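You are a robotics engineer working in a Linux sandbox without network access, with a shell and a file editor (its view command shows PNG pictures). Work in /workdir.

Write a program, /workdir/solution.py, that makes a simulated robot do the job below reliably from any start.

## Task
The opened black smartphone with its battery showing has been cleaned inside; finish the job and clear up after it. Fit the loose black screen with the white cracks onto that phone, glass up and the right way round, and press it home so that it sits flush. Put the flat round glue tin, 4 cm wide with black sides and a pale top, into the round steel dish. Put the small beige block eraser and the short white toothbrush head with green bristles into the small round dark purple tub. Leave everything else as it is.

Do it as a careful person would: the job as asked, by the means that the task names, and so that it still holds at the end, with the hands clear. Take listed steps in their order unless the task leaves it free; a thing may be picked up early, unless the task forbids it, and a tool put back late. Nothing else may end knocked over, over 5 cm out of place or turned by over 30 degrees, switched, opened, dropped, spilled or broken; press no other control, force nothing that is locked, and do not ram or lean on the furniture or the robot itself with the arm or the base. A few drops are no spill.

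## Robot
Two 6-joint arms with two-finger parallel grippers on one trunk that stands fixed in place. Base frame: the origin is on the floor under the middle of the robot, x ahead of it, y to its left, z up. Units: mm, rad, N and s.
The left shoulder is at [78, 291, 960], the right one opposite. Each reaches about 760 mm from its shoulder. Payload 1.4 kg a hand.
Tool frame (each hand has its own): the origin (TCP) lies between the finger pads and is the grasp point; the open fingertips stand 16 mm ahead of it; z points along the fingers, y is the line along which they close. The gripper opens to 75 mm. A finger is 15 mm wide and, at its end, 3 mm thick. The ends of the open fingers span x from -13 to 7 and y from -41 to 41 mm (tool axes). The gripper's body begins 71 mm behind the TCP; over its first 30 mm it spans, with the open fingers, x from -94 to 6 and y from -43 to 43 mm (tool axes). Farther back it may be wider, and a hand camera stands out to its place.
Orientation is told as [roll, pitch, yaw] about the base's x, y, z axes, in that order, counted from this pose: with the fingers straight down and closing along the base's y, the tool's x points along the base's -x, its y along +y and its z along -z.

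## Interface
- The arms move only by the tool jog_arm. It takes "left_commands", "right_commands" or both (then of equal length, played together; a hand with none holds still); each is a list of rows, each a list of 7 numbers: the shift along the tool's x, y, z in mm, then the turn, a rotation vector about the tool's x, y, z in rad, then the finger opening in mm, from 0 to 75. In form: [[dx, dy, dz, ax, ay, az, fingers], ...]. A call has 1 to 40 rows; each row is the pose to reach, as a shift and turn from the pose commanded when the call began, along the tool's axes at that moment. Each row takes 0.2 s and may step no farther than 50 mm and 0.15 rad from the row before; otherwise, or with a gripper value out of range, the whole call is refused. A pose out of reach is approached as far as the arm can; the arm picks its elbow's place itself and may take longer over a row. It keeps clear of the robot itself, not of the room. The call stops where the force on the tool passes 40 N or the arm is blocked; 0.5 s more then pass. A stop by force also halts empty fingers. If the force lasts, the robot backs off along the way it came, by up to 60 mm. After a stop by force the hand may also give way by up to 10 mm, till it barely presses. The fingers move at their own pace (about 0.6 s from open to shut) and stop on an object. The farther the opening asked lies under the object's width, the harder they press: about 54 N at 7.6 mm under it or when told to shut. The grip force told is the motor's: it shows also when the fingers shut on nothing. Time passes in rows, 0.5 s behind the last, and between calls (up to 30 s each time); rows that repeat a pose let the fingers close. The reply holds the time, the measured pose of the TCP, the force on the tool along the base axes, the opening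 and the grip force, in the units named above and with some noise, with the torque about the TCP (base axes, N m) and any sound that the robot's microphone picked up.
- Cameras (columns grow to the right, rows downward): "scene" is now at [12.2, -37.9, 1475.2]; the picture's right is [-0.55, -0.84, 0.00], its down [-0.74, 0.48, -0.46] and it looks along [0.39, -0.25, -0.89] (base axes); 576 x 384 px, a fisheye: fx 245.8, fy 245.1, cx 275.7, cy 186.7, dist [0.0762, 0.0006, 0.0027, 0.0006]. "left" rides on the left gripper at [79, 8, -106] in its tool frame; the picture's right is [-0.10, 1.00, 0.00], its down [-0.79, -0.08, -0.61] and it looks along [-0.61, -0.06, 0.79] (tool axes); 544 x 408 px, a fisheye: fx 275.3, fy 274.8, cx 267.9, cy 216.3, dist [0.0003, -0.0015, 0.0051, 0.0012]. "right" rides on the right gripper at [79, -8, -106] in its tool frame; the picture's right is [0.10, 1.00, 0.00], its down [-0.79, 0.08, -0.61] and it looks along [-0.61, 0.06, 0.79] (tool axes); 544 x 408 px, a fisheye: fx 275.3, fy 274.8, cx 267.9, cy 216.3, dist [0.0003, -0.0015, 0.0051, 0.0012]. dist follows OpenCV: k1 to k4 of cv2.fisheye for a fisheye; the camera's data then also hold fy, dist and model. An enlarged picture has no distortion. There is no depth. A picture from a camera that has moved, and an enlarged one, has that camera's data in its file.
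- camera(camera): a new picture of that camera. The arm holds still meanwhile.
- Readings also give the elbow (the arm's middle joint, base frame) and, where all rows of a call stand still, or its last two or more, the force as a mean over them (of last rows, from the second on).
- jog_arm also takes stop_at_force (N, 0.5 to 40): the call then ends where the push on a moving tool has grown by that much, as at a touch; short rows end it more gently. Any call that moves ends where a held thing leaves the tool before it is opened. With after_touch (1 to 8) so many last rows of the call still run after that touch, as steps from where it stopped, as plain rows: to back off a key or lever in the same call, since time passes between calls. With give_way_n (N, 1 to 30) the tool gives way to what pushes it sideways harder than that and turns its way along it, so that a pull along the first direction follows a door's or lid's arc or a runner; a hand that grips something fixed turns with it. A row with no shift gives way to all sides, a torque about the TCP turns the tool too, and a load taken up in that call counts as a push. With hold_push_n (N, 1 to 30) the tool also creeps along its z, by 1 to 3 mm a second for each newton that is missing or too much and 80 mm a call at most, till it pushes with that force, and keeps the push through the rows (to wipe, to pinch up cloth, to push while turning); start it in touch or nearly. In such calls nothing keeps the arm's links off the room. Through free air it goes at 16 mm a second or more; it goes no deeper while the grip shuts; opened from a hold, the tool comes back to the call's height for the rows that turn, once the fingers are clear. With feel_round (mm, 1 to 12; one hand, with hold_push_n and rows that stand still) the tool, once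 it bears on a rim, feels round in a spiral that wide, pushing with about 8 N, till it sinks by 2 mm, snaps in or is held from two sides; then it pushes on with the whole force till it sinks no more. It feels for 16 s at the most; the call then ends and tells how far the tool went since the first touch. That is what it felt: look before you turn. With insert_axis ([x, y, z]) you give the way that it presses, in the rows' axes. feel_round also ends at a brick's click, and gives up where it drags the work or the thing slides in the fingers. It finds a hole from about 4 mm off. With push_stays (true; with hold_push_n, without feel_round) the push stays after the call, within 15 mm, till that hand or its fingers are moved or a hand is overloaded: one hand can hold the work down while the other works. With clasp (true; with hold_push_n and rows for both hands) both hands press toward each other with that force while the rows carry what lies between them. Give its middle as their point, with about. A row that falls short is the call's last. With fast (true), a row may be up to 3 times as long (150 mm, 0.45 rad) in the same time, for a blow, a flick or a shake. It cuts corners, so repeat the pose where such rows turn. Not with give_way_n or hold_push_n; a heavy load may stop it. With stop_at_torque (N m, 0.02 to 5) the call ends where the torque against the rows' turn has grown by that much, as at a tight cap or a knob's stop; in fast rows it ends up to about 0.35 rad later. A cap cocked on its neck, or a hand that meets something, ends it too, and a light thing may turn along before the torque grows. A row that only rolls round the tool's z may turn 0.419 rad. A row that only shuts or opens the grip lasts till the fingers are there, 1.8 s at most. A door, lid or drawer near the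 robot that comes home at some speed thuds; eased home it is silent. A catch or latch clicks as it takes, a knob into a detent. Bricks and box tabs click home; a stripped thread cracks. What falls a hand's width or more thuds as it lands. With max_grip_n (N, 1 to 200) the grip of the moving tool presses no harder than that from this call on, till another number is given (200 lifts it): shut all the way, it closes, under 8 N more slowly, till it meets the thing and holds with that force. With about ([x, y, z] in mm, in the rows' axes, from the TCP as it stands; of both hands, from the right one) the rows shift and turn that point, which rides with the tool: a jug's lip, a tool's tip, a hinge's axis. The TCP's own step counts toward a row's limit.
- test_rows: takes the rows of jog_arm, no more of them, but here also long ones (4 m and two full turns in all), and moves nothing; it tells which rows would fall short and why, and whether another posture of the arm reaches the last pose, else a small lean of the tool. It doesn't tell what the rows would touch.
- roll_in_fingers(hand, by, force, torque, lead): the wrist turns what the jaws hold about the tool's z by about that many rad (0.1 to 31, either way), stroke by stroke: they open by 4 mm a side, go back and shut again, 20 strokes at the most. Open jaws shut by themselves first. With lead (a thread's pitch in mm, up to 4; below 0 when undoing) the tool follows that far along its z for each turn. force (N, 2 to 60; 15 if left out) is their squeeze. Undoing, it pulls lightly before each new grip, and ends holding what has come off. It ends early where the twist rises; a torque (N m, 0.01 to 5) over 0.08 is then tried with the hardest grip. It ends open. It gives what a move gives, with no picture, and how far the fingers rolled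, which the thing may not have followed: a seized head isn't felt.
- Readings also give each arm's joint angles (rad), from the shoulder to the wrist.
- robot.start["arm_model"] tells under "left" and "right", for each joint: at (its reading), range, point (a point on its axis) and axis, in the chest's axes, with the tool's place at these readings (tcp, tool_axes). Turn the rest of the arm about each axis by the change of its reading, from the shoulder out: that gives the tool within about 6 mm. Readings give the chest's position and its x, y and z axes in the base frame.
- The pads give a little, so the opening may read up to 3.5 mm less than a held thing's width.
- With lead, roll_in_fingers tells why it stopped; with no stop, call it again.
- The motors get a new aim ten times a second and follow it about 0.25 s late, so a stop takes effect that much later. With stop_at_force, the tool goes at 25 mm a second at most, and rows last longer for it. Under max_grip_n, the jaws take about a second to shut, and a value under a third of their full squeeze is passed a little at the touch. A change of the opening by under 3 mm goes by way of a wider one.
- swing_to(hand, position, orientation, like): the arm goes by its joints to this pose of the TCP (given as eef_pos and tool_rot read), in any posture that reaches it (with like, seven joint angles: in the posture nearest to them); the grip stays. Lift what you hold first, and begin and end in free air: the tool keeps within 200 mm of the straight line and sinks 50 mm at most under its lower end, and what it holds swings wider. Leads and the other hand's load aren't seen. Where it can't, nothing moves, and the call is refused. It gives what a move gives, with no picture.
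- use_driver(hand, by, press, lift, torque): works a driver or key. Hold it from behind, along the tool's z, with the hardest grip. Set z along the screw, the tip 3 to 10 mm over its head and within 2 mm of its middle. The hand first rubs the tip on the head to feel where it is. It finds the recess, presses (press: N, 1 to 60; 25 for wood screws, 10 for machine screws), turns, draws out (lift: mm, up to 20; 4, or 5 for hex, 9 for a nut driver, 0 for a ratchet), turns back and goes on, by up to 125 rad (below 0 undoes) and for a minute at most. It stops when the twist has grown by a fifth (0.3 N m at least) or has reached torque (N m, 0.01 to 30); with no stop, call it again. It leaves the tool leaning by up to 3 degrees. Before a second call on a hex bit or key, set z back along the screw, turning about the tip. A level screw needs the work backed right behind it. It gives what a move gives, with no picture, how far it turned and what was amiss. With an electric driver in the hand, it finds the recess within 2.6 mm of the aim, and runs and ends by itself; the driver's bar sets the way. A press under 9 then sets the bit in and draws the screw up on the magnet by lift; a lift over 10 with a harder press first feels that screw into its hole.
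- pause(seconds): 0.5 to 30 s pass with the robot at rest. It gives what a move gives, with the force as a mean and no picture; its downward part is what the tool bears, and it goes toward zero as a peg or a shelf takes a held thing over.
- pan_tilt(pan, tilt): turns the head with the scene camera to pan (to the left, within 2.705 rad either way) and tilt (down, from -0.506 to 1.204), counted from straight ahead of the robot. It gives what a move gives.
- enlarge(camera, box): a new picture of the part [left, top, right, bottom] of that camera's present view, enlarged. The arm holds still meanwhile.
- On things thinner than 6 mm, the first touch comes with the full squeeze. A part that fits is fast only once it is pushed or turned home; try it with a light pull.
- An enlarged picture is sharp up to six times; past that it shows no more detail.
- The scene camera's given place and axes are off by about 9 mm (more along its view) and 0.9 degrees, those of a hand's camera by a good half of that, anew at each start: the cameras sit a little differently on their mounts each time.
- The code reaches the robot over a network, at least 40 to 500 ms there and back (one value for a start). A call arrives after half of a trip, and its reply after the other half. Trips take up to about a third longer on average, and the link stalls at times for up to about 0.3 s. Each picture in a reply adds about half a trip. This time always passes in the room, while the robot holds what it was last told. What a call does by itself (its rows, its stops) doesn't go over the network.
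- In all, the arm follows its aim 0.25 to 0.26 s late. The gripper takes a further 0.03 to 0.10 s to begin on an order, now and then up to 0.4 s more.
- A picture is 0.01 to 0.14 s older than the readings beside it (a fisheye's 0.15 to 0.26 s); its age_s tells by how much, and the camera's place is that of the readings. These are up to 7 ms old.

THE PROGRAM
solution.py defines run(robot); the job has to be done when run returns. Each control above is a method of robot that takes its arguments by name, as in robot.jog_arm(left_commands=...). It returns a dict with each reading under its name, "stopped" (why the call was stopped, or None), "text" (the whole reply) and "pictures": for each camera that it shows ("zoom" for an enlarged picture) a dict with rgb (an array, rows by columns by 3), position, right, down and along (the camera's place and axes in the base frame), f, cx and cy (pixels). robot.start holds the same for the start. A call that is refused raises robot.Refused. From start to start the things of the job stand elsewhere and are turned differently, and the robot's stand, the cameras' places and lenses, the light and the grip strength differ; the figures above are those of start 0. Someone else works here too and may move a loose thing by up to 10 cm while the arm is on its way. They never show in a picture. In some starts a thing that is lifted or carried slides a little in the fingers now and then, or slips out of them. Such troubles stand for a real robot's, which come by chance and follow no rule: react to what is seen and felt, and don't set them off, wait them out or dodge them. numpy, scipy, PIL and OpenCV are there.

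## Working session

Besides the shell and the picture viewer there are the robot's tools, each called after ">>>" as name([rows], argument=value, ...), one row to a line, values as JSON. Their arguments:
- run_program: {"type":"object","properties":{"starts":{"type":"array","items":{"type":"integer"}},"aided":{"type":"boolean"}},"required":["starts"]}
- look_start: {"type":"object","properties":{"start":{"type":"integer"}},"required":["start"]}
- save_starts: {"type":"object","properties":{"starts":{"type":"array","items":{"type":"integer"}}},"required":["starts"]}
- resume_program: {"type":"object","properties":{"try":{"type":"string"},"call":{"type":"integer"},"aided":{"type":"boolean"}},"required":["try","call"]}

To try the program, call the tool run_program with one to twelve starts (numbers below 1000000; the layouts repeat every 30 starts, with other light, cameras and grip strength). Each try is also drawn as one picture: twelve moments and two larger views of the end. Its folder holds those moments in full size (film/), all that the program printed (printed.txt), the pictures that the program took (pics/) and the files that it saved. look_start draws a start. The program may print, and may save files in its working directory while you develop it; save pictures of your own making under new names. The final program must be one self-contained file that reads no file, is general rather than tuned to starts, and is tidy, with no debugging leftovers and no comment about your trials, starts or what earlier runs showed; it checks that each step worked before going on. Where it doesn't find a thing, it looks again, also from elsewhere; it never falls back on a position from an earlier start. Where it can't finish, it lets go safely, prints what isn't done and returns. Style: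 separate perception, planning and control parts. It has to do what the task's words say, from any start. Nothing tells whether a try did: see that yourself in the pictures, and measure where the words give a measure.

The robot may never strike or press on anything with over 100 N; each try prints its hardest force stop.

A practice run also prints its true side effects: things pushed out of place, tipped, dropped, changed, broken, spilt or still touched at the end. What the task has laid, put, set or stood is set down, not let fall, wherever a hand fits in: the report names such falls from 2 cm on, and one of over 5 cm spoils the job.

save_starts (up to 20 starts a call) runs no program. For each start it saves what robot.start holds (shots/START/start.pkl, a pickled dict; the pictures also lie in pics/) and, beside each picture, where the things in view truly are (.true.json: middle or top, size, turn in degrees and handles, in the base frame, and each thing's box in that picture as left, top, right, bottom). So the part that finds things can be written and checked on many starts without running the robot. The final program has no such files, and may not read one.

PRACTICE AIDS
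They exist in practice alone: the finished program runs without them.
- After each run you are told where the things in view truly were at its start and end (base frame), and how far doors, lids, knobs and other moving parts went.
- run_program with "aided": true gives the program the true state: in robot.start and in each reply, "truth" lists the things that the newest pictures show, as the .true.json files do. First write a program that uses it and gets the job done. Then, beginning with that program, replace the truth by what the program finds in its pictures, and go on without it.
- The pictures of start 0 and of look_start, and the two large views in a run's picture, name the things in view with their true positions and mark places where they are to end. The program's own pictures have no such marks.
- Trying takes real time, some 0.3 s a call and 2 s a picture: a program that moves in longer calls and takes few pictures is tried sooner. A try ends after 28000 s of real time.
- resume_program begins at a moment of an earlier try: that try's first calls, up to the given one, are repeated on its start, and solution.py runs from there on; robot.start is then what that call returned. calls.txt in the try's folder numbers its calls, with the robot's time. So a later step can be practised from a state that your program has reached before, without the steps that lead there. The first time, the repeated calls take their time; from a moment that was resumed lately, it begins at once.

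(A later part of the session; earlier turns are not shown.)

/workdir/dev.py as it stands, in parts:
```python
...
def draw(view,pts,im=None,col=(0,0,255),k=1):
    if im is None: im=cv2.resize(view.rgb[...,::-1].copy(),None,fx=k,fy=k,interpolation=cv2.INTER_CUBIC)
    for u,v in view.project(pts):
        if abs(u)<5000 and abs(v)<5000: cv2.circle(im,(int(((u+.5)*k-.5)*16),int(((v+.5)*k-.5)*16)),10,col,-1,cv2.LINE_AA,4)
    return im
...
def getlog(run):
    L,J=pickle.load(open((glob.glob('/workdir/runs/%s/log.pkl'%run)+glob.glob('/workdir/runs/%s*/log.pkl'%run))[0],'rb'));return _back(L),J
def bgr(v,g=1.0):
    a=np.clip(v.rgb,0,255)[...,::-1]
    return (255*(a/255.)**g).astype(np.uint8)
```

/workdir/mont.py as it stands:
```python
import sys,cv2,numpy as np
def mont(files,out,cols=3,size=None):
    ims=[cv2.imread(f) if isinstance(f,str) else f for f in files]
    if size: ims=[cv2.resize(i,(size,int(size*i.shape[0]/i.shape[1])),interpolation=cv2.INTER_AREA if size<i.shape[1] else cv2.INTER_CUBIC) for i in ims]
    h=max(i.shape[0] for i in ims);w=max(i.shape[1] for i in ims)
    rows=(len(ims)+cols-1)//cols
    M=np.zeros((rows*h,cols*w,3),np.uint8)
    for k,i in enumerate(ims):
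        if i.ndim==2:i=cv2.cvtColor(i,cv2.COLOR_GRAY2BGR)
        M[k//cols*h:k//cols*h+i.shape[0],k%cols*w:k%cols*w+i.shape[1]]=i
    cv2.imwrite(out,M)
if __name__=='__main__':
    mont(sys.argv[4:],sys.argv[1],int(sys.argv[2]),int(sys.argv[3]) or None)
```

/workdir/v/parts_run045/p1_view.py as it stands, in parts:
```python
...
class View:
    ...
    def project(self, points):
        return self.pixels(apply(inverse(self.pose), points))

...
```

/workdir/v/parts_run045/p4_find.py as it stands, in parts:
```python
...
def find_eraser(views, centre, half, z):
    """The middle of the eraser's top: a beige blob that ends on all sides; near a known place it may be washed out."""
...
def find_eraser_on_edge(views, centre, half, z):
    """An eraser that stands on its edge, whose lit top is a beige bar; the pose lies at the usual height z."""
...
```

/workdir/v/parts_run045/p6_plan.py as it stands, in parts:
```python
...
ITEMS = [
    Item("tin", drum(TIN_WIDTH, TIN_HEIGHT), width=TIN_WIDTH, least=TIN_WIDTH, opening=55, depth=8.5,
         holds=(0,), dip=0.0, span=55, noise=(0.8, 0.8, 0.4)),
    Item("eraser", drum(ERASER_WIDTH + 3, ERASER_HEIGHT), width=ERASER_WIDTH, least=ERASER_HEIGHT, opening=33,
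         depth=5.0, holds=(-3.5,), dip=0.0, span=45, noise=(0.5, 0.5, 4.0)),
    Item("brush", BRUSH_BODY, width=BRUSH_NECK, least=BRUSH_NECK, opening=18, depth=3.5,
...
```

```bash
cd /workdir; cat parts/p4_find.py
```

```text
# ======================================================================
# Perception: finding the things of the job
# ======================================================================

PHONE_SIZE, PHONE_TOP = (157.8, 72.35), MAT + 7
SCREEN_SIZE, SCREEN_TOP = (155.8, 70.2), MAT + 3.3
TIN_WIDTH, TIN_LID, TIN_HEIGHT = 42.0, 38.5, 11.0
TUB_RADIUS, TUB_FLOOR, TUB_RIM = 33.0, MAT + 5, MAT + 34
DISH_RADIUS, DISH_FLOOR, DISH_RIM = 74.5, MAT + 21, MAT + 49
ERASER_WIDTH, ERASER_HEIGHT = 24.0, 9.0
BRUSH_LENGTH, BRUSH_NECK = 63.0, 7.0
HOLDERS = {"tin": "dish", "eraser": "tub", "brush": "tub"}
RADII = {"dish": DISH_RADIUS, "tub": TUB_RADIUS}

SLABS = (SCREEN_SIZE, 9.0), (PHONE_SIZE, 10.0)
SLAB_OUTLINES = SCREEN_OUTLINE, PHONE_OUTLINE = [Outline.rectangle(*size, corner) for size, corner in SLABS]
SLIDING, TUMBLING = np.array([8, 8, 1e-3, 1e-5, 1e-5, 1e-5]), np.array([8, 8, 8, 0.2, 0.2, 1e-5])


def ramp(values, low, high):
    return np.clip((values - low) / (high - low), 0, 1).astype(np.float32)


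def disc_kernel(size):
    return cv2.getStructuringElement(cv2.MORPH_ELLIPSE, (size, size))


def colour_cast(views):
    """The colour of grey things and the brightness of the mat in some views."""
    pixels = np.vstack([view.rgb[::3, ::3][view.usable[::3, ::3] > 0] for view in views]).astype(float)
    high, low = pixels.max(axis=1), pixels.min(axis=1)
    grey = pixels[(high - low < 0.22 * high) & (high > 45) & (high < 240)]
    tint = np.median(grey / grey.mean(axis=1, keepdims=True), axis=0) if len(grey) > 200 else np.ones(3)
    mat = pixels[pixels[:, 0] < 0.55 * pixels[:, 1], 1]
    return tint * (np.percentile(mat, 65) if len(mat) > 200 else 150.0)


class Tones(Plan):
    """A plan that tells, from 0 to 1, how much each spot looks like each material."""

    def __init__(self, views, centre, half, z, grain):
        super().__init__(views, centre, half, z, grain)
        rgb = self.rgb / colour_cast(views).astype(np.float32)
        red, green, blue = np.moveaxis(rgb / (rgb.max(axis=2, keepdims=True) + 0.12), 2, 0)
        self.value = rgb.mean(axis=2).astype(np.float32)
        self.bench = ramp(blue - red, 0.2, 0.38)
        self.dark = ramp(self.value, 0.55, 0.35)
        self.pale = ramp(self.value, 0.65, 0.9) * ramp(blue - red, 0.25, 0.12)
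        self.purple = ramp((red + blue) / 2 - green, 0.02, 0.07) * self.dark
        self.green = ramp(green - np.maximum(red, blue), 0.01, 0.09)
        self.orange = ramp(red - blue, 0.25, 0.4) * ramp(red - green, 0.08, 0.18)
        yellow = (red + green) / 2 - blue
        self.beige = (ramp(yellow, 0.02, 0.06) * ramp(yellow, 0.34, 0.24) * ramp(np.abs(red - green), 0.13, 0.07)
                      * ramp(self.value, 0.25, 0.4))
        self.glare = ramp(self.rgb[..., 1], 220, 240) * (1 - self.bench)
        fine, coarse = (cv2.GaussianBlur(np.log(self.value + 0.15), (0, 0), blur / grain) for blur in (0.6, 1.8))
        self.busy = ramp(np.abs(fine - coarse), 0.02, 0.06)

    def mean(self, tone, shape, frame):
        """The mean of a tone over a shape that lies at a pose."""
        local = apply(inverse(frame), self.points)
        inside = shape(local[..., 0], local[..., 1]) & self.seen
        return float(tone[inside].mean()) if inside.any() else 0.0

    def search(self, parts, size, yaws=(0.0,), count=1):
        """The poses at which most of each (tone, shape) part shows that tone, best first, with their scores."""
        steps = np.arange(-int(size / self.grain), int(size / self.grain) + 1) * self.grain
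        x, y = np.meshgrid(steps, steps)
        seen = self.seen.astype(np.float32)
        tones = [tone * seen + 0.4 * (1 - seen) for tone, _ in parts]
        best, best_yaw = np.zeros(seen.shape, np.float32), np.zeros(seen.shape)
        for yaw in yaws:
            score = 1.0
            for tone, (_, shape) in zip(tones, parts):
                kernel = shape(x * np.cos(yaw) + y * np.sin(yaw), y * np.cos(yaw) - x * np.sin(yaw)).astype(np.float32)
                score = score * cv2.filter2D(tone, -1, kernel / kernel.sum(), borderType=cv2.BORDER_REPLICATE)
            best_yaw[score > best] = yaw
            best = np.maximum(best, score)
        found = []
        for _ in range(count):
            v, u = np.unravel_index(np.argmax(best), best.shape)
            found.append((level(*self.places((u, v)), best_yaw[v, u]), float(best[v, u])))
            cv2.circle(best, (int(u), int(v)), int(0.4 * size / self.grain), 0, -1)
        return found


def ring(inner, outer):
    return lambda x, y: (np.hypot(x, y) >= inner) & (np.hypot(x, y) <= outer)


def arc(inner, outer, quarter):
    return lambda x, y: ring(inner, outer)(x, y) & (np.abs(wrap(np.arctan2(y, x) - quarter * np.pi / 2)) <= np.pi / 4)


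def patch(back, front, right, left):
    return lambda x, y: (x >= back) & (x <= front) & (y >= right) & (y <= left)


def border(size, inner, outer):
    """A band along the edge of a rectangle with round corners; distances count outward."""
    def shape(x, y):
        distance = box_distance(x, y, size[0] - 18, size[1] - 18) - 9
        return (distance >= inner) & (distance <= outer)
    return shape


def box_distance(x, y, length, width):
    x, y = np.abs(x) - length / 2, np.abs(y) - width / 2
    return np.hypot(np.maximum(x, 0), np.maximum(y, 0)) + np.minimum(np.maximum(x, y), 0)


def corners(frame, size):
    return apply(frame, [(a * size[0] / 2, b * size[1] / 2, 0) for a in (-1, 1) for b in (-1, 1)])


def laid_flat(frame, z):
    return level(*frame[:2, 3], z, yaw_of(frame))


def slab_kind(views, frame):
    """Tells the opened phone from the cracked screen, and turns the pose so that x points to its top end."""
    tones = Tones(views, frame[:3, 3], 90, frame[2, 3], 0.6)
    if tones.mean(tones.bench, border(SCREEN_SIZE, -5, -2), frame) > 0.22:
        return None, frame
    flipped = frame @ level(0, 0, 0, np.pi)
    left, right = (tones.mean(tones.busy, patch(-62, 62, 6, 28), f) for f in (frame, flipped))
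    if min(left, right) > 0.3:
        low, high = (tones.mean(tones.orange, patch(-75, -50, -32, 32), f) for f in (frame, flipped))
        return "phone" if max(low, high) > 0.02 else None, frame if low > high else flipped
    cracked = max(left, right) > max(0.1, 6 * min(left, right))
    return "screen" if cracked else None, frame if left > right else flipped


def far_sides(outline, frame, views):
    """The part of a phone's outline whose side wall is turned away from the cameras."""
    eye = apply(inverse(frame), views[0].pose[:3, 3])
    return outline.where(outline.outward @ eye < 0.25 * eye[2])


def find_slabs(views, centre, half, height_error=2.0, least_share=0.7):
    """The opened phone and the cracked screen, by name, as far as they show."""
    tones = Tones(views, centre, half, PHONE_TOP - 2, 1.5)
    parts = [(1 - tones.bench, border(SCREEN_SIZE, -4, 0)), (1 - tones.bench, border(SCREEN_SIZE, -40, -4)),
             (tones.bench, border(SCREEN_SIZE, 1, 5))]
    found = {}
    for frame, score in tones.search(parts, 92, np.radians(np.arange(0, 180, 3)), 5):
        kind, frame = slab_kind(views, frame)
        if kind is None or kind in found or score < 0.35:
            continue
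        outline = far_sides(PHONE_OUTLINE if kind == "phone" else SCREEN_OUTLINE, frame, views)
        frame, share = fit_outline([(view, outline) for view in views], frame,
                                   np.array([5, 5, height_error, 0.004, 0.004, 0.05]), (6, 3, 1.5, 1.5), cyanness)
        KEEP('slab', kind, score, share)  #dbg
        if share > least_share:
            found[kind] = frame
    return found


def levelled_pose(views, centre, half):
    """The pose of the views' camera, set right in height and lean by the phone or screen, whose sizes are known."""
    for name, top in (("phone", PHONE_TOP), ("screen", SCREEN_TOP)):
        for error in (8, -14, 30):
            lowered = [view.counted_from(level(0, 0, error)) for view in views]
            slab = find_slabs(lowered, centre, half, 12, 0.87).get(name)
            if slab is not None:
                return laid_flat(slab, top) @ inverse(slab) @ lowered[0].pose
    return views[0].pose


def find_screen_on(views, phone):
    """The screen's rough pose where it covers some of the phone, or None."""
    tones = Tones(views, phone[:3, 3], 190, PHONE_TOP + 1, 1.5)
    under = border(PHONE_SIZE, -np.inf, 2)(*np.moveaxis(apply(inverse(phone), tones.points), 2, 0)[:2])
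    parts = [(1 - tones.bench, border(SCREEN_SIZE, -4, 0)), (1 - tones.bench, border(SCREEN_SIZE, -40, -4)),
             (np.maximum(tones.bench, 0.9 * under).astype(np.float32), border(SCREEN_SIZE, 1, 5))]
    for frame, score in tones.search(parts, 92, np.radians(np.arange(0, 180, 3)), 4):
        kind, frame = slab_kind(views, frame)
        if kind == "screen" and score > 0.35:
            return frame
    return None


def beyond(frame, slab, eye, rays):
    """How far rays from an eye pass outside of the top face of the screen or the phone."""
    (length, width), corner = slab
    eye, rays = apply(inverse(frame), eye), rays @ frame[:3, :3]
    x, y, _ = (eye - rays * eye[2] / rays[:, 2:]).T
    return box_distance(x, y, length - 2 * corner, width - 2 * corner) - corner


def fit_pair(views, frames, spreads, reaches):
    """Fits the poses of the screen and the phone to their joint silhouette, in views from one place.

    Returns the two poses, and for each the share of its own part of the silhouette that was found;
    that share is nought if its ends are missing.
    """
    change, eye = np.zeros(12), views[0].pose[:3, 3]
    moved = lambda twelve: [frames[0] @ step(twelve[:6]), frames[1] @ step(twelve[6:])]
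    gaps = lambda twelve, rays: np.array([beyond(frame, slab, eye, rays) for frame, slab in zip(moved(twelve), SLABS)])
    for reach in reaches:
        edges = [(view, find_edges(view, outline, frame, reach, cyanness))
                 for frame, outline in zip(moved(change), SLAB_OUTLINES) for view in views]
        rays = np.vstack([view.rays(edge.pixels) @ view.pose[:3, :3].T for view, edge in edges])
        scale, noise, seen, found = (np.concatenate([getattr(edge, name) for _, edge in edges])
                                     for name in ("scale", "noise", "seen", "found"))
        if found.sum() < 12:
            return frames, [0.0, 0.0]
        weight = (scale / noise)[found]
        change = robust_fit(lambda x: gaps(x, rays[found]).min(axis=0) * weight, change, np.ravel(spreads))
    owner = np.repeat([0, 1], [len(views) * len(outline.points) for outline in SLAB_OUTLINES])
    expected = np.vstack([apply(frame, outline.points) - eye
                          for frame, outline in zip(moved(change), SLAB_OUTLINES) for _ in views])
    exposed = seen & (gaps(change, expected).max(axis=0) > 0.3) & (gaps(change, expected).min(axis=0) > -0.01)
    agrees = found & (np.abs(gaps(change, rays).min(axis=0)) * scale < 1.5)
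    at_end = np.concatenate([np.abs(outline.outward[:, 0]) > 0.9 for outline in SLAB_OUTLINES for _ in views])
    share = lambda part: np.sum(agrees & part) / max(part.sum(), 12)
    parts = [exposed & (owner == i) for i in (0, 1)]
    return moved(change), [share(part) * ((part & at_end).sum() < 20 or share(part & at_end) > 0.3) for part in parts]


def lid_search(views, centre, half, z):
    """The best level pose for the tin's lid, a pale disc in a dark ring; its score; and the edges of pale blobs."""
    tones = Tones(views, centre, half, z, 0.8)
    brightest = cv2.dilate(cv2.GaussianBlur(tones.value, (0, 0), 0.8), np.ones((9, 9)))
    shade = ramp(1 - tones.value / (brightest + 0.01), 0.15, 0.4)
    lid = ramp(tones.value, 0.5, 0.75) * (1 - tones.bench) * (1 - shade)
    parts = [(lid, ring(0, 13)), (lid, ring(14, 18))] + [(shade, arc(19.7, 21.1, k)) for k in range(4)]
    blobs = cv2.morphologyEx((lid > 0.5).astype(np.uint8), cv2.MORPH_OPEN, disc_kernel(15))
    edges = [tones.places(edge[::3, 0]) for edge in cv2.findContours(blobs, cv2.RETR_LIST, cv2.CHAIN_APPROX_NONE)[0]
             if 450 < cv2.contourArea(edge) * tones.grain ** 2 < 2400]
    return *tones.search(parts, 24)[0], edges


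def disc_behind(eye, points, radius):
    """The pose of the disc whose edge, seen from an eye, passes through some points."""
    start = pose(None, points.mean(axis=0))
    slab = (2 * radius, 2 * radius), radius
    change = robust_fit(lambda six: 2 * beyond(start @ step(six), slab, eye, points - eye), np.zeros(6), TUMBLING)
    return start @ step(change)


def find_lid(views, centre, half, z):
    """The tin's lid, at the height z unless it is clearly slanted or raised."""
    eye, found = views[0].pose[:3, 3], []
    level_lid, _, edges = lid_search(views, centre, half, z)
    lid = [(view, Outline.ellipse(TIN_LID, TIN_LID, 64)) for view in views]
    for frame in [level_lid] + [disc_behind(eye, edge, TIN_LID / 2 - 0.4) for edge in edges]:
        frame = fit_outline(lid, frame, TUMBLING, (3, 1.5, 1), lambda colours: -brightness(colours))[0]
        found.append((frame, lid_search([view.counted_from(frame) for view in views], (0, 0), 30, 0)[1]))
    frame, score = max(found, key=lambda option: option[1])
    if np.linalg.norm(frame[2, :2]) < 0.1:
        frame = pose(None, frame[:3, 3])
    lowest = z + TIN_WIDTH / 2 * np.linalg.norm(frame[2, :2])
    if frame[2, 3] < lowest + 0.035 * np.linalg.norm(frame[:3, 3] - eye):
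        frame = slid(frame, eye, lowest)
    return frame, score


def find_underside(views, centre, half, z):
    """The bottom of a tin that lies upside down: a plain disc with an edge all round."""
    tones = Tones(views, centre, half, z, 0.8)
    fine = cv2.GaussianBlur(np.log(tones.rgb + 20), (0, 0), 0.7)
    edge = ramp(cv2.morphologyEx(fine, cv2.MORPH_GRADIENT, disc_kernel(3)).max(axis=2), 0.07, 0.18)
    plain = (1 - edge) * (1 - tones.bench)
    parts = [(plain, ring(0, 14)), (plain, ring(16, 18.5))] + [(edge, arc(20.4, 21.6, k)) for k in range(4)]
    return tones.search(parts, 24)[0]


def find_tub(views, centre, half, z):
    """The middle of the tub's rim."""
    tones = Tones(views, centre, half, z, 1.0)
    parts = [(tones.purple, ring(29, 32.5)), (1 - tones.purple, ring(33.5, 37)), (1 - tones.bench, ring(0, 29))]
    frame, score = tones.search(parts, 40)[0]
    rim = far_sides(Outline.ellipse(2 * TUB_RADIUS, 2 * TUB_RADIUS), frame, views)
    return fit_outline([(view, rim) for view in views], frame, SLIDING, (7, 3, 1.5), cyanness)[0], score


def find_dish(views, centre, half, z):
    """The middle of the dish's rim, which may reach far beyond the searched area."""
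    tones = Tones(views, centre, np.add(half, 60), z, 1.0)
    steel = 1 - tones.bench
    parts = [(steel, ring(DISH_RADIUS - 7, DISH_RADIUS - 1)), (steel, ring(0, DISH_RADIUS - 7)),
             (1 - steel, ring(DISH_RADIUS + 1, DISH_RADIUS + 6)), (tones.busy, ring(DISH_RADIUS - 2, DISH_RADIUS + 1))]
    return tones.search(parts, DISH_RADIUS + 8)[0]


def find_eraser(views, centre, half, z):
    """The middle of the eraser's top: a beige blob that ends on all sides; near a known place it may be washed out."""
    tones = Tones(views, centre, half, z, 0.8)
    beige = np.maximum(tones.beige, tones.glare) if np.max(half) < 50 else tones.beige
    disc = disc_kernel(13)
    solid = cv2.morphologyEx(cv2.GaussianBlur(beige, (0, 0), 0.8), cv2.MORPH_OPEN, disc)
    parts = [(solid, ring(0, 6)), (solid, ring(6, 10)), (0.5 + 0.5 * tones.bench, ring(15, 22))]
    frame, score = tones.search(parts + [(1 - solid, arc(17, 21, k)) for k in range(4)], 24)[0]
    lit = ramp(tones.value / (tones.mean(tones.value, ring(0, 5), frame) + 0.01), 0.65, 0.8)
    top = cv2.morphologyEx(np.minimum(solid, cv2.GaussianBlur(lit, (0, 0), 1.0)), cv2.MORPH_OPEN, disc)
    points = tones.points
    for _ in range(3):
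        weight = (ramp(top, 0.2, 0.5) + 1e-6) * (np.linalg.norm(points - frame[:3, 3], axis=-1) < 17)
        frame = pose(None, np.tensordot(weight, points, 2) / weight.sum())
    KEEP('etop', np.dstack([tones.rgb, 255 * top]) if np.max(half) < 100 else None)  #dbg
    return frame, score


def find_eraser_on_edge(views, centre, half, z):
    """An eraser that stands on its edge, whose lit top is a beige bar; the pose lies at the usual height z."""
    tones = Tones(views, centre, half, MAT + ERASER_WIDTH, 0.8)
    brightest = cv2.dilate(cv2.GaussianBlur(tones.value * (tones.beige > 0.5), (0, 0), 1.0), np.ones((15, 15)))
    lit = tones.beige * ramp(tones.value / (brightest + 0.01), 0.6, 0.8)
    ends = lambda x, y: patch(15, 20, -4, 4)(np.abs(x), y)
    parts = [(lit, patch(-8, 8, -3.5, 0)), (lit, patch(-8, 8, 0, 3.5)), (1 - lit, patch(-10, 10, 5.5, 9)),
             (1 - lit, patch(-10, 10, -9, -5.5)), (1 - lit, ends), (tones.bench, ring(15, 22))]
    frame, score = tones.search(parts, 24, np.radians(np.arange(0, 180, 10)))[0]
    return level(*frame[:2, 3], z), score


def brush_search(views, centre, half, z, parts_in):
    """The middle of the brush, by the parts that parts_in(tones) lists; x runs from the neck's end to the bristles."""
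    yaws = np.radians(np.arange(0, 360, 10))
    for grain in (1.2, 0.5):
        tones = Tones(views, centre, half, z, grain)
        frame, score = tones.search(parts_in(tones), 38, yaws)[0]
        centre, half, yaws = frame[:3, 3], 45, yaw_of(frame) + np.radians(np.arange(-8, 9, 2))
    return frame, score


def beside_neck(x, y):
    return patch(-27, -2, 4.5, 8)(x, np.abs(y))


def find_brush(views, centre, half, z):
    """A brush with its bristles up."""
    return brush_search(views, centre, half, z, lambda tones: [
        (tones.pale, patch(-27, 3, -2.8, 2.8)), (1 - tones.pale, beside_neck),
        (tones.green, patch(9, 28, -6.5, 6.5)), (1 - tones.pale, patch(-35, -30, -3, 3))])


def find_brush_by_neck(views, centre, half, z):
    """A brush that has rolled over, by its neck and the green ring at that end."""
    return brush_search(views, centre, half, z, lambda tones: [
        (tones.pale, patch(-25, 3, -2.8, 2.8)), (tones.bench, beside_neck),
        (np.maximum(1 - tones.bench, tones.green), patch(9, 28, -4, 4)),
        (cv2.dilate(tones.green, disc_kernel(2 * round(2 / tones.grain) + 1)), patch(-32, -28, -3, 3))])


# For each thing: its finder, its usual height and the least score; and the same for a thing that has fallen over.
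FINDERS = {"tin": (find_lid, MAT + TIN_HEIGHT, 0.3), "eraser": (find_eraser, MAT + ERASER_HEIGHT, 0.3),
           "brush": (find_brush, MAT + BRUSH_NECK / 2, 0.35), "tub": (find_tub, TUB_RIM, 0.25),
           "dish": (find_dish, DISH_RIM, 0.21)}
FALLEN_FINDERS = {"tin": (find_underside, 0.2), "eraser": (find_eraser_on_edge, 0.5),
                  "brush": (find_brush_by_neck, 0.75)}


def find(name, views, centre, half, z=None, may_have_fallen=lambda frame: True):
    """The pose of a thing within half of centre, or None; z is the height to expect, if not its usual one."""
    finder, usual, least = FINDERS[name]
    z = usual if z is None else z
    frame, score = finder(views, centre, half, z)
    KEEP('find', name, frame, score)  #dbg
    if score < least + 0.15 and name in FALLEN_FINDERS:
        finder, sure = FALLEN_FINDERS[name]
        fallen, fallen_score = finder(views, centre, half, z)
        KEEP('find', 'fallen_' + name, fallen, fallen_score)  #dbg
        if fallen_score > sure and may_have_fallen(fallen):
            return fallen
    return frame if score > least else None


def triangulate(frame, eye, other, other_eye, noise):
    """Sets a sighting's height right by another one; noise is its error along the thing, across it and in height.

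    Returns the new pose, and by how many times their error the two sightings still differ.
    """
    slope, other_slope = ((f[:3, 3] - e) / (f[2, 3] - e[2]) for f, e in ((frame, eye), (other, other_eye)))
    shift = slid(other, other_eye, frame[2, 3])[:3, 3] - frame[:3, 3]
    parallax, gap = ((frame[:3, :3].T @ v)[:2] / noise[:2] for v in (slope - other_slope, shift))
    rise = np.clip(parallax @ gap / (parallax @ parallax + noise[2] ** -2), -3, 16)
    return slid(frame, eye, frame[2, 3] + rise), float(np.linalg.norm(gap - rise * parallax))


def bare(view, frame, radius):
    """The share of a disc round a pose that shows nothing but the mat."""
    tones = Tones([view], frame[:3, 3], radius + 4, frame[2, 3], 1.0)
    SAY('bare', round(tones.mean(tones.bench, ring(0, radius), frame), 2))  #dbg
    return tones.mean(tones.bench, ring(0, radius), frame)


def shows_inside(views, name, holder):
    """Whether a thing shows inside the dish or the tub whose rim is at the pose holder."""
    if name == "tin":
        tin = find("tin", views, holder[:3, 3], DISH_RADIUS, DISH_FLOOR + TIN_HEIGHT)
        return tin is not None and apart(tin, holder) < DISH_RADIUS - TIN_WIDTH / 2
    tones = Tones(views, holder[:3, 3], TUB_RADIUS + 4, holder[2, 3], 0.6)
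    tone, least = (tones.beige, 0.03) if name == "eraser" else (tones.green * ramp(tones.value, 0.15, 0.3), 0.01)
    share = tones.mean(cv2.morphologyEx(tone, cv2.MORPH_OPEN, np.ones((3, 3))), ring(0, TUB_RADIUS - 2), holder)
    KEEP('find', 'in_' + name, None, 10 * share)  #dbg
    return share > least


class Survey:
    """What the head's overview pictures, and any later looks from elsewhere, show of the bench."""

    CENTRE, HALF = (510, 0), (250, 330)

    def __init__(self, views, first_colours=None):
        self.map = BenchMap(views, self.CENTRE, self.HALF)
        self.tones = Tones(views, self.CENTRE, self.HALF, CLUTTER, 1.0)
        self.first_colours = self.tones.rgb if first_colours is None else first_colours
        self.changes = np.abs(self.tones.rgb - self.first_colours).max(axis=2) > 40
        self.things, self.eyes, self.stowed = {}, {}, set()
        self.add(views)

    def has_changed(self, frame):
        """Whether the bench looks different at a pose than it did in the first survey."""
        SAY('changed', round(self.tones.mean(self.changes, ring(0, 12), frame), 2))  #dbg
        return self.tones.mean(self.changes, ring(0, 12), frame) > 0.2

    def add(self, views):
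        """Seeks the things that have not been found yet in views from one place."""
        self.newest = views
        eye, slabs = views[0].pose[:3, 3], find_slabs(views, self.CENTRE, self.HALF)
        levels = {"phone": PHONE_TOP, "screen": SCREEN_TOP if "phone" in slabs else PHONE_TOP + 2}
        found = {name: slid(frame, eye, levels[name]) for name, frame in slabs.items()}
        found.update({name: find(name, views, self.CENTRE, self.HALF, may_have_fallen=self.has_changed)
                      for name in FINDERS if name not in self.things})
        for name, frame in found.items():
            if frame is not None and name not in self.things:
                self.things[name], self.eyes[name] = frame, eye
        self.stowed |= {name for name, holder in HOLDERS.items()
                        if holder in self.things and shows_inside(views, name, self.things[holder])}

    def lies_outside(self, name):
        """Whether a thing has been found on the bench, clear of its holder."""
        holder = HOLDERS[name]
        if name in self.stowed or not {name, holder} <= set(self.things):
            return False
        rim = self.things[holder]
        return apart(slid(self.things[name], self.eyes[name], rim[2, 3]), rim) > RADII[holder] - 5
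```

```bash
cd /workdir; cat dev.py; cat parts/x_debug.py; cat mk.sh
```

```text
import glob,pickle,sys,time
KEPT=[]
def KEEP(*a): KEPT.append(a)
def SAY(*a): print(*a)
for _f in sorted(glob.glob('/workdir/parts/p[0-9]*.py')): exec(compile(open(_f).read(),_f,'exec'))
from mont import mont
np.set_printoptions(precision=3,suppress=True,linewidth=200)
rpy=lambda r:Rotation.from_euler('xyz',r).as_matrix()@DOWN
tool=lambda r,h:pose(rpy(r[h+'_tool_rot']),r[h+'_eef_pos'])
six=lambda T:np.r_[T[:3,3],np.degrees(turn_vector(T[:3,:3]))]
def draw(view,pts,im=None,col=(0,0,255),k=1):
    if im is None: im=cv2.resize(view.rgb[...,::-1].copy(),None,fx=k,fy=k,interpolation=cv2.INTER_CUBIC)
    for u,v in view.project(pts):
        if abs(u)<5000 and abs(v)<5000: cv2.circle(im,(int(((u+.5)*k-.5)*16),int(((v+.5)*k-.5)*16)),10,col,-1,cv2.LINE_AA,4)
    return im
def calib(log,h):
    vs=[]
    for hh,r,z in log['fing']:
        if hh==h:
            v=View(z);v.pose=vs[0][0].pose if vs else inverse(tool(r,h))@v.pose
            if r[h+'_width']>30: vs.append((v,finger_outline(r[h+'_width'])))
    F,sh=fit_outline(vs,np.eye(4),np.array([5,5,5,.007,.007,.007]),(12,7,3,1.5,.8),brightness)
    return inverse(F)@vs[0][0].pose,sh
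def box_outline(frame,eye,L,W,H,c):
    o=Outline.rectangle(L,W,c);e=apply(inverse(frame),eye)
    o.points[np.sum((e-o.points)*o.outward,1)>0,2]=-H
    return o
def _back(a):
    if isinstance(a,dict) and '_view' in a:
        v=View.__new__(View);v.__dict__.update(a['_view']);return v
    if isinstance(a,list): return [_back(x) for x in a]
    if isinstance(a,dict): return {k:_back(x) for k,x in a.items()}
    return a
def getlog(run):
    L,J=pickle.load(open((glob.glob('/workdir/runs/%s/log.pkl'%run)+glob.glob('/workdir/runs/%s*/log.pkl'%run))[0],'rb'));return _back(L),J
def bgr(v,g=1.0):
    a=np.clip(v.rgb,0,255)[...,::-1]
    return (255*(a/255.)**g).astype(np.uint8)


import pickle
np.set_printoptions(precision=2,suppress=True,linewidth=200)
LOG=[];JOINTS=[]
def _plain(a):
    if isinstance(a,View): return {'_view':{k:(v.copy() if hasattr(v,'copy') else v) for k,v in a.__dict__.items()}}
    if isinstance(a,(list,tuple)): return [_plain(x) for x in a]
    if isinstance(a,dict): return {k:_plain(x) for k,x in a.items()}
    if isinstance(a,np.ndarray): return a.copy()
    if isinstance(a,(str,int,float,bool,type(None),np.generic)): return a
    return None
def KEEP(*a):
    LOG.append(_plain(a))
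def TRACE(h):
    r=h.reply
    JOINTS.append((h.side,h.command.copy(),h.joints(),h.sag.copy(),r[h.side+'_ft_force'],np.array(r[h.side+'_joint angles'])[h.nominal.used],h.reading(),h.nominal.forward(h.command),r[h.side+'_wrist_torque']))
    extra=[l for l in r['text'].split('\n') if not l.startswith(('clock','left_','right_','chest','head pan')) and 'joints allow' not in l]
    if extra or r['stopped']: SAY('!!',r['clock'],r['stopped'],extra)
def DUMP():
    pickle.dump((LOG,JOINTS),open('log.pkl','wb'))
def six(T): return np.r_[T[:3,3],np.degrees(turn_vector(T[:3,:3]))]
def truth(r,*names):
    return [(t['name'][-6:],t.get('centre'),t.get('yaw'),t.get('tilt'),t.get('foot_top_z')) for t in r.get('truth',[]) if t['name'] in names]

NAMES={'phone':'cracked phone','screen':'cracked screen','tin':'UV glue tin','eraser':'rubber eraser','brush':'toothbrush head','tub':'screw tub','dish':'steel parts dish'}
LINES=[];MARK=[0]
def SAY(*a):
    LINES.append(' '.join(str(np.round(x,1)) if isinstance(x,np.ndarray) else str(x) for x in a))
def TR(h,*names):
    r=h.reply
    if 'truth' not in r: return ''
    t1=[]
    if not all(any(x['name']==NAMES[n] for x in r['truth']) for n in names): t1=h.robot.camera(camera='scene').get('truth',[])
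    t={x['name']:x for x in list(h.reply.get('truth',[]))+list(t1)}
    return ' '.join('%s=%s'%(n,(t[NAMES[n]].get('centre'),t[NAMES[n]].get('yaw'),t[NAMES[n]].get('tilt'),t[NAMES[n]].get('foot_top_z')) if NAMES[n] in t else None) for n in names).replace('.0','')
def SURVEY(s):
    SAY('SURVEY',*['%s %s'%(n,np.round(np.r_[F[:3,3],np.degrees(yaw_of(F))]).astype(int)) for n,F in s.things.items()])
    SAY('  scores',*[('%s %.2f'%(k[1],k[3]) if k[0]=='find' else 'slab %s %.2f/%.2f'%tuple(k[1:])) for k in LOG[MARK[0]:] if k[0] in('find','slab')]);MARK[0]=len(LOG)
_run=run
def run(robot):
    try: _run(robot)
    finally:
        DUMP();open('say.txt','w').write('\n'.join(LINES)+'\n')
#!/bin/bash
cd /workdir; cat parts/p[0-9]*.py parts/x_debug.py "$@" > solution.py; python3 -m py_compile solution.py
```

```bash
cd /workdir; cat > t20.py <<'E'
from dev import *
L,J=getlog('045_start78')
ims=[]
for e in L:
    if e[0]=='sight' and e[1]=='eraser':
        _,name,view,P,mapped,seen=e[:6]
        im=bgr(view).copy()
        im=draw(view,[mapped[:3,3]],im,(0,0,255)); im=draw(view,[seen[:3,3]],im,(255,0,255))
        for p,c in ((mapped,(0,0,255)),(seen,(255,0,255))):
            u,v=view.project(p[None,:3,3])[0]; cv2.circle(im,(int(u),int(v)),12,c,1)
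        ims.append(im)
        print(mapped[:3,3],seen[:3,3],find_eraser([view],mapped[:3,3],ITEMS[1].span,mapped[2,3])[1],find_eraser_on_edge([view],mapped[:3,3],ITEMS[1].span,mapped[2,3])[1], ITEMS[1].span)
cv2.imwrite('v/m.png',np.vstack([np.hstack(ims[:2]),np.hstack(ims[2:4])]))
E
python3 t20.py
```

```text
[597.91  -64.213 772.   ] [578.421 -32.239 772.   ] 0.5858697295188904 0.2365749180316925 45
[597.909 -64.221 772.   ] [578.261 -32.472 772.   ] 0.6050716638565063 0.2603500187397003 45
[597.91  -64.218 772.   ] [578.081 -32.578 772.   ] 0.6842742562294006 0.2615956962108612 45
[597.906 -64.213 772.   ] [598.157 -66.904 772.   ] 0.6607753038406372 0.4599361717700958 45
```

View /workdir/v/m.png

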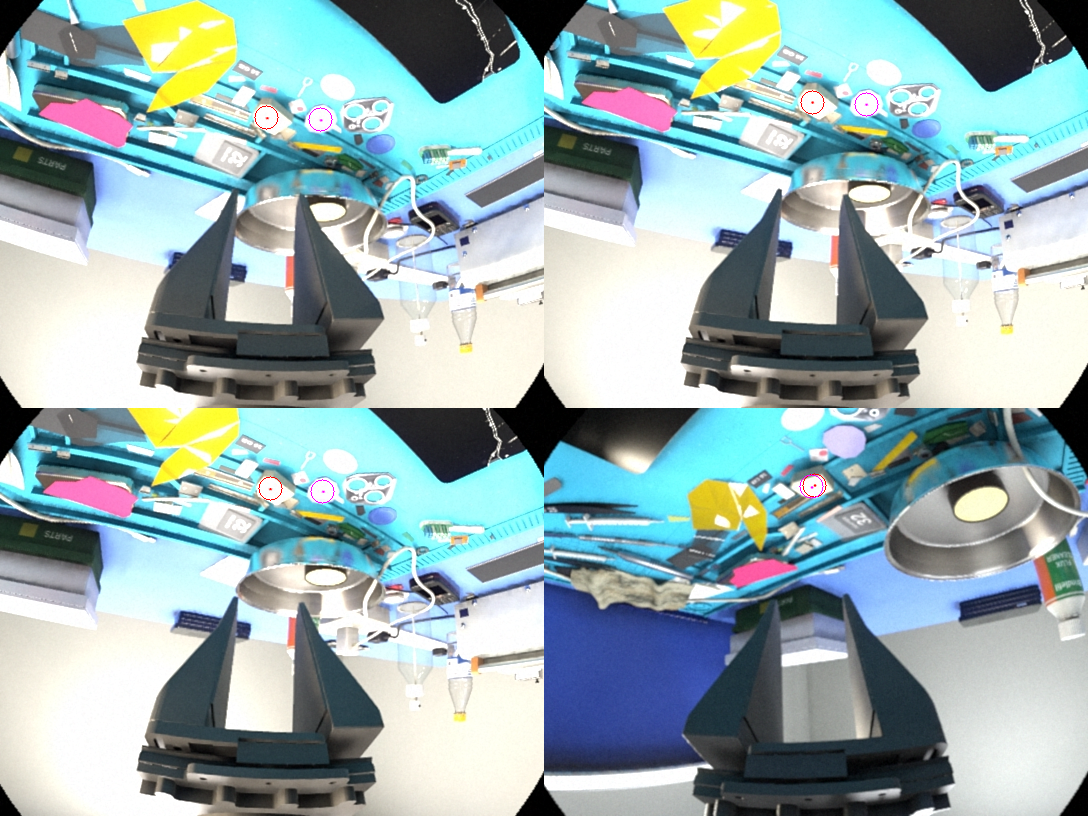

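```bash
cd /workdir; grep -n "ITEMS\b" -A6 parts/p6_plan.py | head -60; grep -n "class Item" -A22 parts/p6_plan.py; cat > t21.py <<'E'
from dev import *
import glob
for run in sorted(glob.glob('/workdir/runs/04[3-5]_*'))+sorted(glob.glob('/workdir/runs/03[6-9]_*')):
    try: L,J=getlog(run.split('/')[-1])
    except Exception as e: continue
    for e in L:
        if e[0]=='sight' and e[1]=='eraser':
            _,name,view,P,mapped,seen=e[:6]
            out=[]
            for half in (45,30):
                f,s=find_eraser([view],mapped[:3,3],half,mapped[2,3])
                out.append('%s %.2f'%((f[:2,3]-mapped[:2,3]).round(1),s))
            print(run[-11:],*out)
    del L,J
E
python3 t21.py
```

```text
118:ITEMS = [
119-    Item("tin", drum(TIN_WIDTH, TIN_HEIGHT), width=TIN_WIDTH, least=TIN_WIDTH, opening=55, depth=8.5,
120-         holds=(0,), dip=0.0, span=55, noise=(0.8, 0.8, 0.4)),
121-    Item("eraser", drum(ERASER_WIDTH + 3, ERASER_HEIGHT), width=ERASER_WIDTH, least=ERASER_HEIGHT, opening=33,
122-         depth=5.0, holds=(-3.5,), dip=0.0, span=45, noise=(0.5, 0.5, 4.0)),
123-    Item("brush", BRUSH_BODY, width=BRUSH_NECK, least=BRUSH_NECK, opening=18, depth=3.5,
124-         holds=(-2, -7), dip=0.62, span=55, noise=(2.5, 0.5, 4.0)),
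94:class Item:
95-    """A small thing to put away. Its places count from the pose that its finder gives."""
96-
97-    name: str
98-    body: np.ndarray      # points on its surface
99-    width: float          # across the grip
100-    least: float          # across the narrowest grip that holds it
101-    opening: float        # of the fingers on their way down
102-    depth: float          # of the fingertips below its pose
103-    holds: tuple          # where along its x it may be gripped
104-    dip: float            # how far its far end is lowered to go into the holder
105-    span: float           # how far from its expected place a hand's camera seeks it
106-    noise: tuple          # the finder's error along it, across it and in height
107-
108-    @property
109-    def holder(self):
110-        return HOLDERS[self.name]
111-
112-
113-def drum(width, height):
114-    return np.vstack([Outline.ellipse(width, width, 16).points - [0, 0, z] for z in (0, height)])
115-
116-
043_start34 [0.7 2.7] 0.63 [0.7 2.7] 0.64
/043_start5 [ 0.5 -2.3] 0.74 [ 0.5 -2.3] 0.74
043_start60 [0.6 2.8] 0.63 [0.7 2.9] 0.63
043_start61 [-0.2  2.8] 0.63 [-0.1  2.8] 0.63
044_start70 [0.9 2.8] 0.53 [0.9 2.8] 0.54
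044_start71 [0.2 3. ] 0.65 [0.2 3. ] 0.65
044_start74 [0.1 2.9] 0.64 [0.1 2.9] 0.65
044_start76 [0.5 3. ] 0.53 [0.5 3. ] 0.58
044_start77 [0.6 3.2] 0.60 [0.7 3.2] 0.58
044_start79 [-0.1  2.9] 0.66 [-0.1  2.9] 0.66
044_start80 [0.3 2.6] 0.66 [0.3 2.7] 0.65
045_start72 [0.4 3.2] 0.62 [0.5 3.2] 0.59
045_start73 [1.  3.1] 0.64 [1.  3.1] 0.64
045_start75 [ 0.3 -2. ] 0.72 [ 0.3 -1.9] 0.73
045_start78 [-19.5  32. ] 0.59 [1.  3.6] 0.38
045_start78 [-19.6  31.7] 0.61 [1.6 3.9] 0.42
045_start78 [-19.8  31.6] 0.68 [1.2 3.1] 0.48
045_start78 [ 0.3 -2.7] 0.66 [ 0.2 -2.8] 0.65
045_start81 [ 0.8 -1.9] 0.70 [ 0.8 -1.8] 0.70
045_start82 [0.5 2.8] 0.54 [0.5 2.8] 0.56
037_start10 [1. 3.] 0.69 [1.  3.1] 0.69
037_start10 [-1.5  3.9] 0.76 [-1.5  4. ] 0.76
037_start14 [0.1 2.6] 0.61 [0.1 2.6] 0.61
037_start14 [0.1 1.4] 0.49 [0.1 1.5] 0.50
/037_start2 [0.7 3. ] 0.61 [0.7 3.1] 0.59
/037_start2 [0.1 0.3] 0.79 [0.1 0.4] 0.80
/037_start4 [0.9 3. ] 0.66 [0.9 3. ] 0.66
/037_start4 [-0.5 -0.7] 0.81 [-0.5 -0.7] 0.81
/037_start4 [ 0.8 -0.6] 0.89 [ 0.8 -0.7] 0.89
/037_start5 [ 0.4 -2.5] 0.74 [ 0.5 -2.4] 0.74
/037_start5 [1.9 2.9] 0.89 [1.9 2.8] 0.89
/037_start7 [1.1 3.1] 0.68 [1.1 3.1] 0.68
/037_start7 [-4.8  2.6] 0.63 [-4.7  2.6] 0.63
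039_start50 [0.3 2.6] 0.59 [0.4 2.6] 0.64
039_start51 [0.6 2.9] 0.60 [0.6 3. ] 0.60
039_start52 [-0.   2.7] 0.57 [-0.1  2.7] 0.60
039_start53 [0.4 2.8] 0.59 [0.5 2.8] 0.62
039_start54 [ 0.3 -2. ] 0.74 [ 0.3 -2. ] 0.74
039_start55 [-0.  -2.4] 0.50 [ 0.  -2.4] 0.50
039_start56 [0.8 3.1] 0.64 [0.8 3.2] 0.65
039_start57 [ 0.7 -2.5] 0.72 [ 0.7 -2.5] 0.72
039_start58 [-0.6 -1.9] 0.74 [-0.6 -2. ] 0.73
039_start59 [ 0.4 -2.6] 0.77 [ 0.3 -2.6] 0.76
```

```bash
cd /workdir; cat > t21.py <<'E'
from dev import *
import glob
for run in sorted(glob.glob('/workdir/runs/04[3-5]_*'))+sorted(glob.glob('/workdir/runs/03[6-9]_*')):
    try: L,J=getlog(run.split('/')[-1])
    except Exception as e: continue
    for e in L:
        if e[0]=='close' and e[1]=='eraser':
            _,name,view,P,mapped,seen=e[:6]
            out=[]
            for half in (45,32,30):
                f,s=find_eraser([view],mapped[:3,3],half,mapped[2,3])
                out.append('%s %.2f'%((f[:2,3]-mapped[:2,3]).round(1),s))
            print(run[-11:],*out)
    del L,J
E
python3 t21.py; grep -n "missed the screen" -B14 -A8 runs/045_start72/say.txt | cut -c1-200
```

```text
043_start34 [-0.1  1. ] 0.73 [-0.1  1. ] 0.73 [-0.1  1. ] 0.72
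/043_start5 [-1.2  1.2] 0.71 [-1.1  1.1] 0.71 [-1.1  1.2] 0.71
043_start60 [-0.4  2.1] 0.72 [-0.4  2.1] 0.73 [-0.4  2.1] 0.72
043_start61 [0.5 0.6] 0.69 [0.5 0.6] 0.67 [0.6 0.6] 0.69
044_start70 [-0.3 -0.7] 0.75 [-0.3 -0.8] 0.76 [-0.3 -0.7] 0.75
044_start71 [-0.5  2. ] 0.75 [-0.6  2. ] 0.75 [-0.5  2. ] 0.75
044_start74 [ 0.  -0.1] 0.76 [ 0.1 -0.1] 0.76 [ 0.  -0.2] 0.77
044_start76 [-0.3  1. ] 0.70 [-0.3  0.9] 0.70 [-0.3  1. ] 0.71
044_start77 [-0.6  0.3] 0.72 [-0.7  0.3] 0.72 [-0.6  0.3] 0.73
044_start79 [0.8 2. ] 0.74 [0.8 1.9] 0.75 [0.8 2. ] 0.76
044_start80 [ 0.3 -0.2] 0.74 [ 0.3 -0.1] 0.75 [ 0.3 -0.2] 0.75
045_start72 [ 0.7 -0.2] 0.71 [ 0.7 -0.2] 0.70 [ 0.6 -0.2] 0.72
045_start73 [-0.8  1.9] 0.75 [-0.8  2. ] 0.75 [-0.7  2. ] 0.76
045_start75 [-1.2 -0.1] 0.71 [-1.1 -0.1] 0.71 [-1.2 -0.2] 0.71
045_start78 [ 0.8 -0.4] 0.64 [ 0.8 -0.4] 0.64 [ 0.7 -0.4] 0.63
045_start81 [ 2.5 -1.5] 0.71 [ 2.5 -1.6] 0.70 [ 2.6 -1.6] 0.71
045_start82 [ 0.1 -0.5] 0.73 [ 0.1 -0.6] 0.73 [ 0.1 -0.6] 0.72
037_start10 [-0.3  1.3] 0.77 [-0.3  1.2] 0.78 [-0.3  1.2] 0.77
037_start10 [1.  0.7] 0.70 [1.  0.7] 0.69 [1.  0.7] 0.69
037_start14 [-0.  -0.2] 0.75 [ 0.1 -0.2] 0.74 [ 0.  -0.2] 0.74
037_start14 [-0.3  3.5] 0.67 [-0.2  3.5] 0.66 [-0.2  3.5] 0.67
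/037_start2 [ 1.2 -0.3] 0.68 [ 1.2 -0.3] 0.70 [ 1.2 -0.3] 0.70
/037_start2 [0.7 0.8] 0.69 [0.6 0.7] 0.69 [0.7 0.8] 0.69
/037_start4 [-0.3  1.7] 0.75 [-0.3  1.6] 0.76 [-0.3  1.7] 0.75
/037_start4 [-0.8 -0.1] 0.71 [-0.8 -0.2] 0.71 [-0.8 -0.1] 0.71
/037_start4 [ 0.6 -0.7] 0.87 [ 0.6 -0.7] 0.87 [ 0.6 -0.7] 0.87
/037_start5 [-1.5  0.5] 0.72 [-1.5  0.5] 0.72 [-1.5  0.5] 0.72
/037_start5 [ 0.6 -1.6] 0.88 [ 0.6 -1.6] 0.88 [ 0.6 -1.5] 0.88
/037_start7 [-0.3 -0.2] 0.78 [-0.2 -0.2] 0.78 [-0.2 -0.2] 0.78
/037_start7 [ 1.1 -0.4] 0.57 [ 1.  -0.4] 0.58 [ 0.9 -0.4] 0.58
039_start50 [ 0.3 -0.6] 0.76 [ 0.3 -0.6] 0.76 [ 0.4 -0.6] 0.75
039_start51 [-0.3 -0.5] 0.72 [-0.3 -0.5] 0.72 [-0.3 -0.4] 0.71
039_start52 [-0.1  0. ] 0.70 [-0.1  0.1] 0.69 [-0.1  0.1] 0.69
039_start53 [-0.2  0.5] 0.72 [-0.2  0.5] 0.72 [-0.3  0.5] 0.71
039_start54 [-0.   0.7] 0.68 [-0.   0.7] 0.69 [0.  0.7] 0.69
039_start55 [0.9 0.6] 0.69 [0.9 0.7] 0.69 [0.9 0.7] 0.69
039_start56 [-0.3  3.1] 0.72 [-0.3  3.1] 0.72 [-0.3  3.1] 0.72
039_start57 [ 1.3 -0.8] 0.70 [ 1.3 -0.8] 0.70 [ 1.3 -0.8] 0.71
039_start58 [-1.8  2.2] 0.74 [-1.8  2.2] 0.73 [-1.8  2.2] 0.74
039_start59 [0.1 1.8] 0.71 [0.1 1.7] 0.71 [0.1 1.9] 0.71
4-  scores slab phone 0.82/1.00 slab screen 0.71/0.99 slab screen 0.81/0.99 slab phone 0.76/1.00 tin 0.94 eraser 0.74 brush 0.88 tub 0.62 dish 0.46 tin 0.03 fallen_tin 0.03 in_eraser 0.01 in_brush 0.0
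5-locate 105 [-9.9  1.6  3.8  0.  -1.1 -0.3]
6-  cal left [ 0.2  0.1  0.  -0.2 -1.1 -0.2] [-0.2 -8.6 -1.4] left [-0.  -0.1 -0. ]
7-locate 118 [-4.  -4.7 -1.2 -0.1 -3.1  0.3]
8-  cal right [-0.2  0.   0.   0.2  2.2  1.8] [-1.5 -6.2 -1.2] left [-0.  -0.1 -0. ]
9-PLAN screen ('right', 0.0) [381.3 -52.9 766.3   0.    0.   88. ] [457.1 -57.2 770.   -0.2   0.1  86.3]
10-locate 139 [ 2.  -4.1 -0.1  0.2  0.1  0. ]
11-  cal right [0.1 0.3 0.1 0.2 1.6 2.4] [  1.1 -11.9  -0.2] left [-0.3 -0.9 -0.5]
12-see [ 69 100] ds [-0.4 -0.7 -1.7  1.1  0.5  0.1] dp [-0.2 -0.2 -0.6 -0.1] rel [-0.9 75.5 -3.8  1.8  0.   2. ]
13-see [ 72 100] ds [-0.3  0.6  0.7  0.2  0.3 -0. ] dp [-0.2  0.6  0.1  0.1] rel [-0.8 75.3 -3.2  2.   0.4  1.8]
14-on glass [ 0.7  0.5 -2.1]
15-see [ 69 100] ds [-0.2  0.   0.7 -0.2  0.6 -0.1] dp [-0.2 -0.6 -0.6 -0.1] rel [-1.  75.9 -2.   1.9  1.   1.8]
16-closing at [-0.2  1.4  2.3] 
17-width 54.8
18:HALTED the fingers missed the screen
19-SURVEY screen [378 -53 766  88] phone [457 -57 770  86] tin [464  81 774   0] eraser [583 -71 772   0] brush [519  82 766 -44] tub [384  79 797   0] dish [655  20 812   0]
20-  scores slab screen 0.87/0.99 slab phone 0.81/1.00 tin 0.94 eraser 0.74 brush 0.88 tub 0.62 dish 0.46 tin 0.04 fallen_tin 0.03 in_eraser 0.01 in_brush 0.00
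21-PLAN screen ('right', 0.0) [377.6 -52.5 766.3   0.    0.   87.8] [457.4 -57.3 770.   -0.2   0.1  86.3]
22-locate 141 [ 0.7 -0.1 -0.1  0.1  0.   0.1]
23-  cal right [0.2 0.3 0.1 0.2 1.5 2.5] [  1.2 -12.3  -0. ] left [-0.4 -0.1 -0. ]
24-see [ 69 100] ds [-0.3 -0.7 -1.8  1.   0.3 -0. ] dp [-0.1 -0.2 -0.7 -0.2] rel [-0.8 79.4 -3.9  1.6 -0.1  1.6]
25-see [70 99] ds [-0.1  0.   0.5  0.3  0.3 -0.2] dp [-0.2  0.1  0.1 -0. ] rel [-0.6 79.3 -3.6  1.8  0.2  1.5]
26-on glass [-0.3  0.3 -1.3]
```

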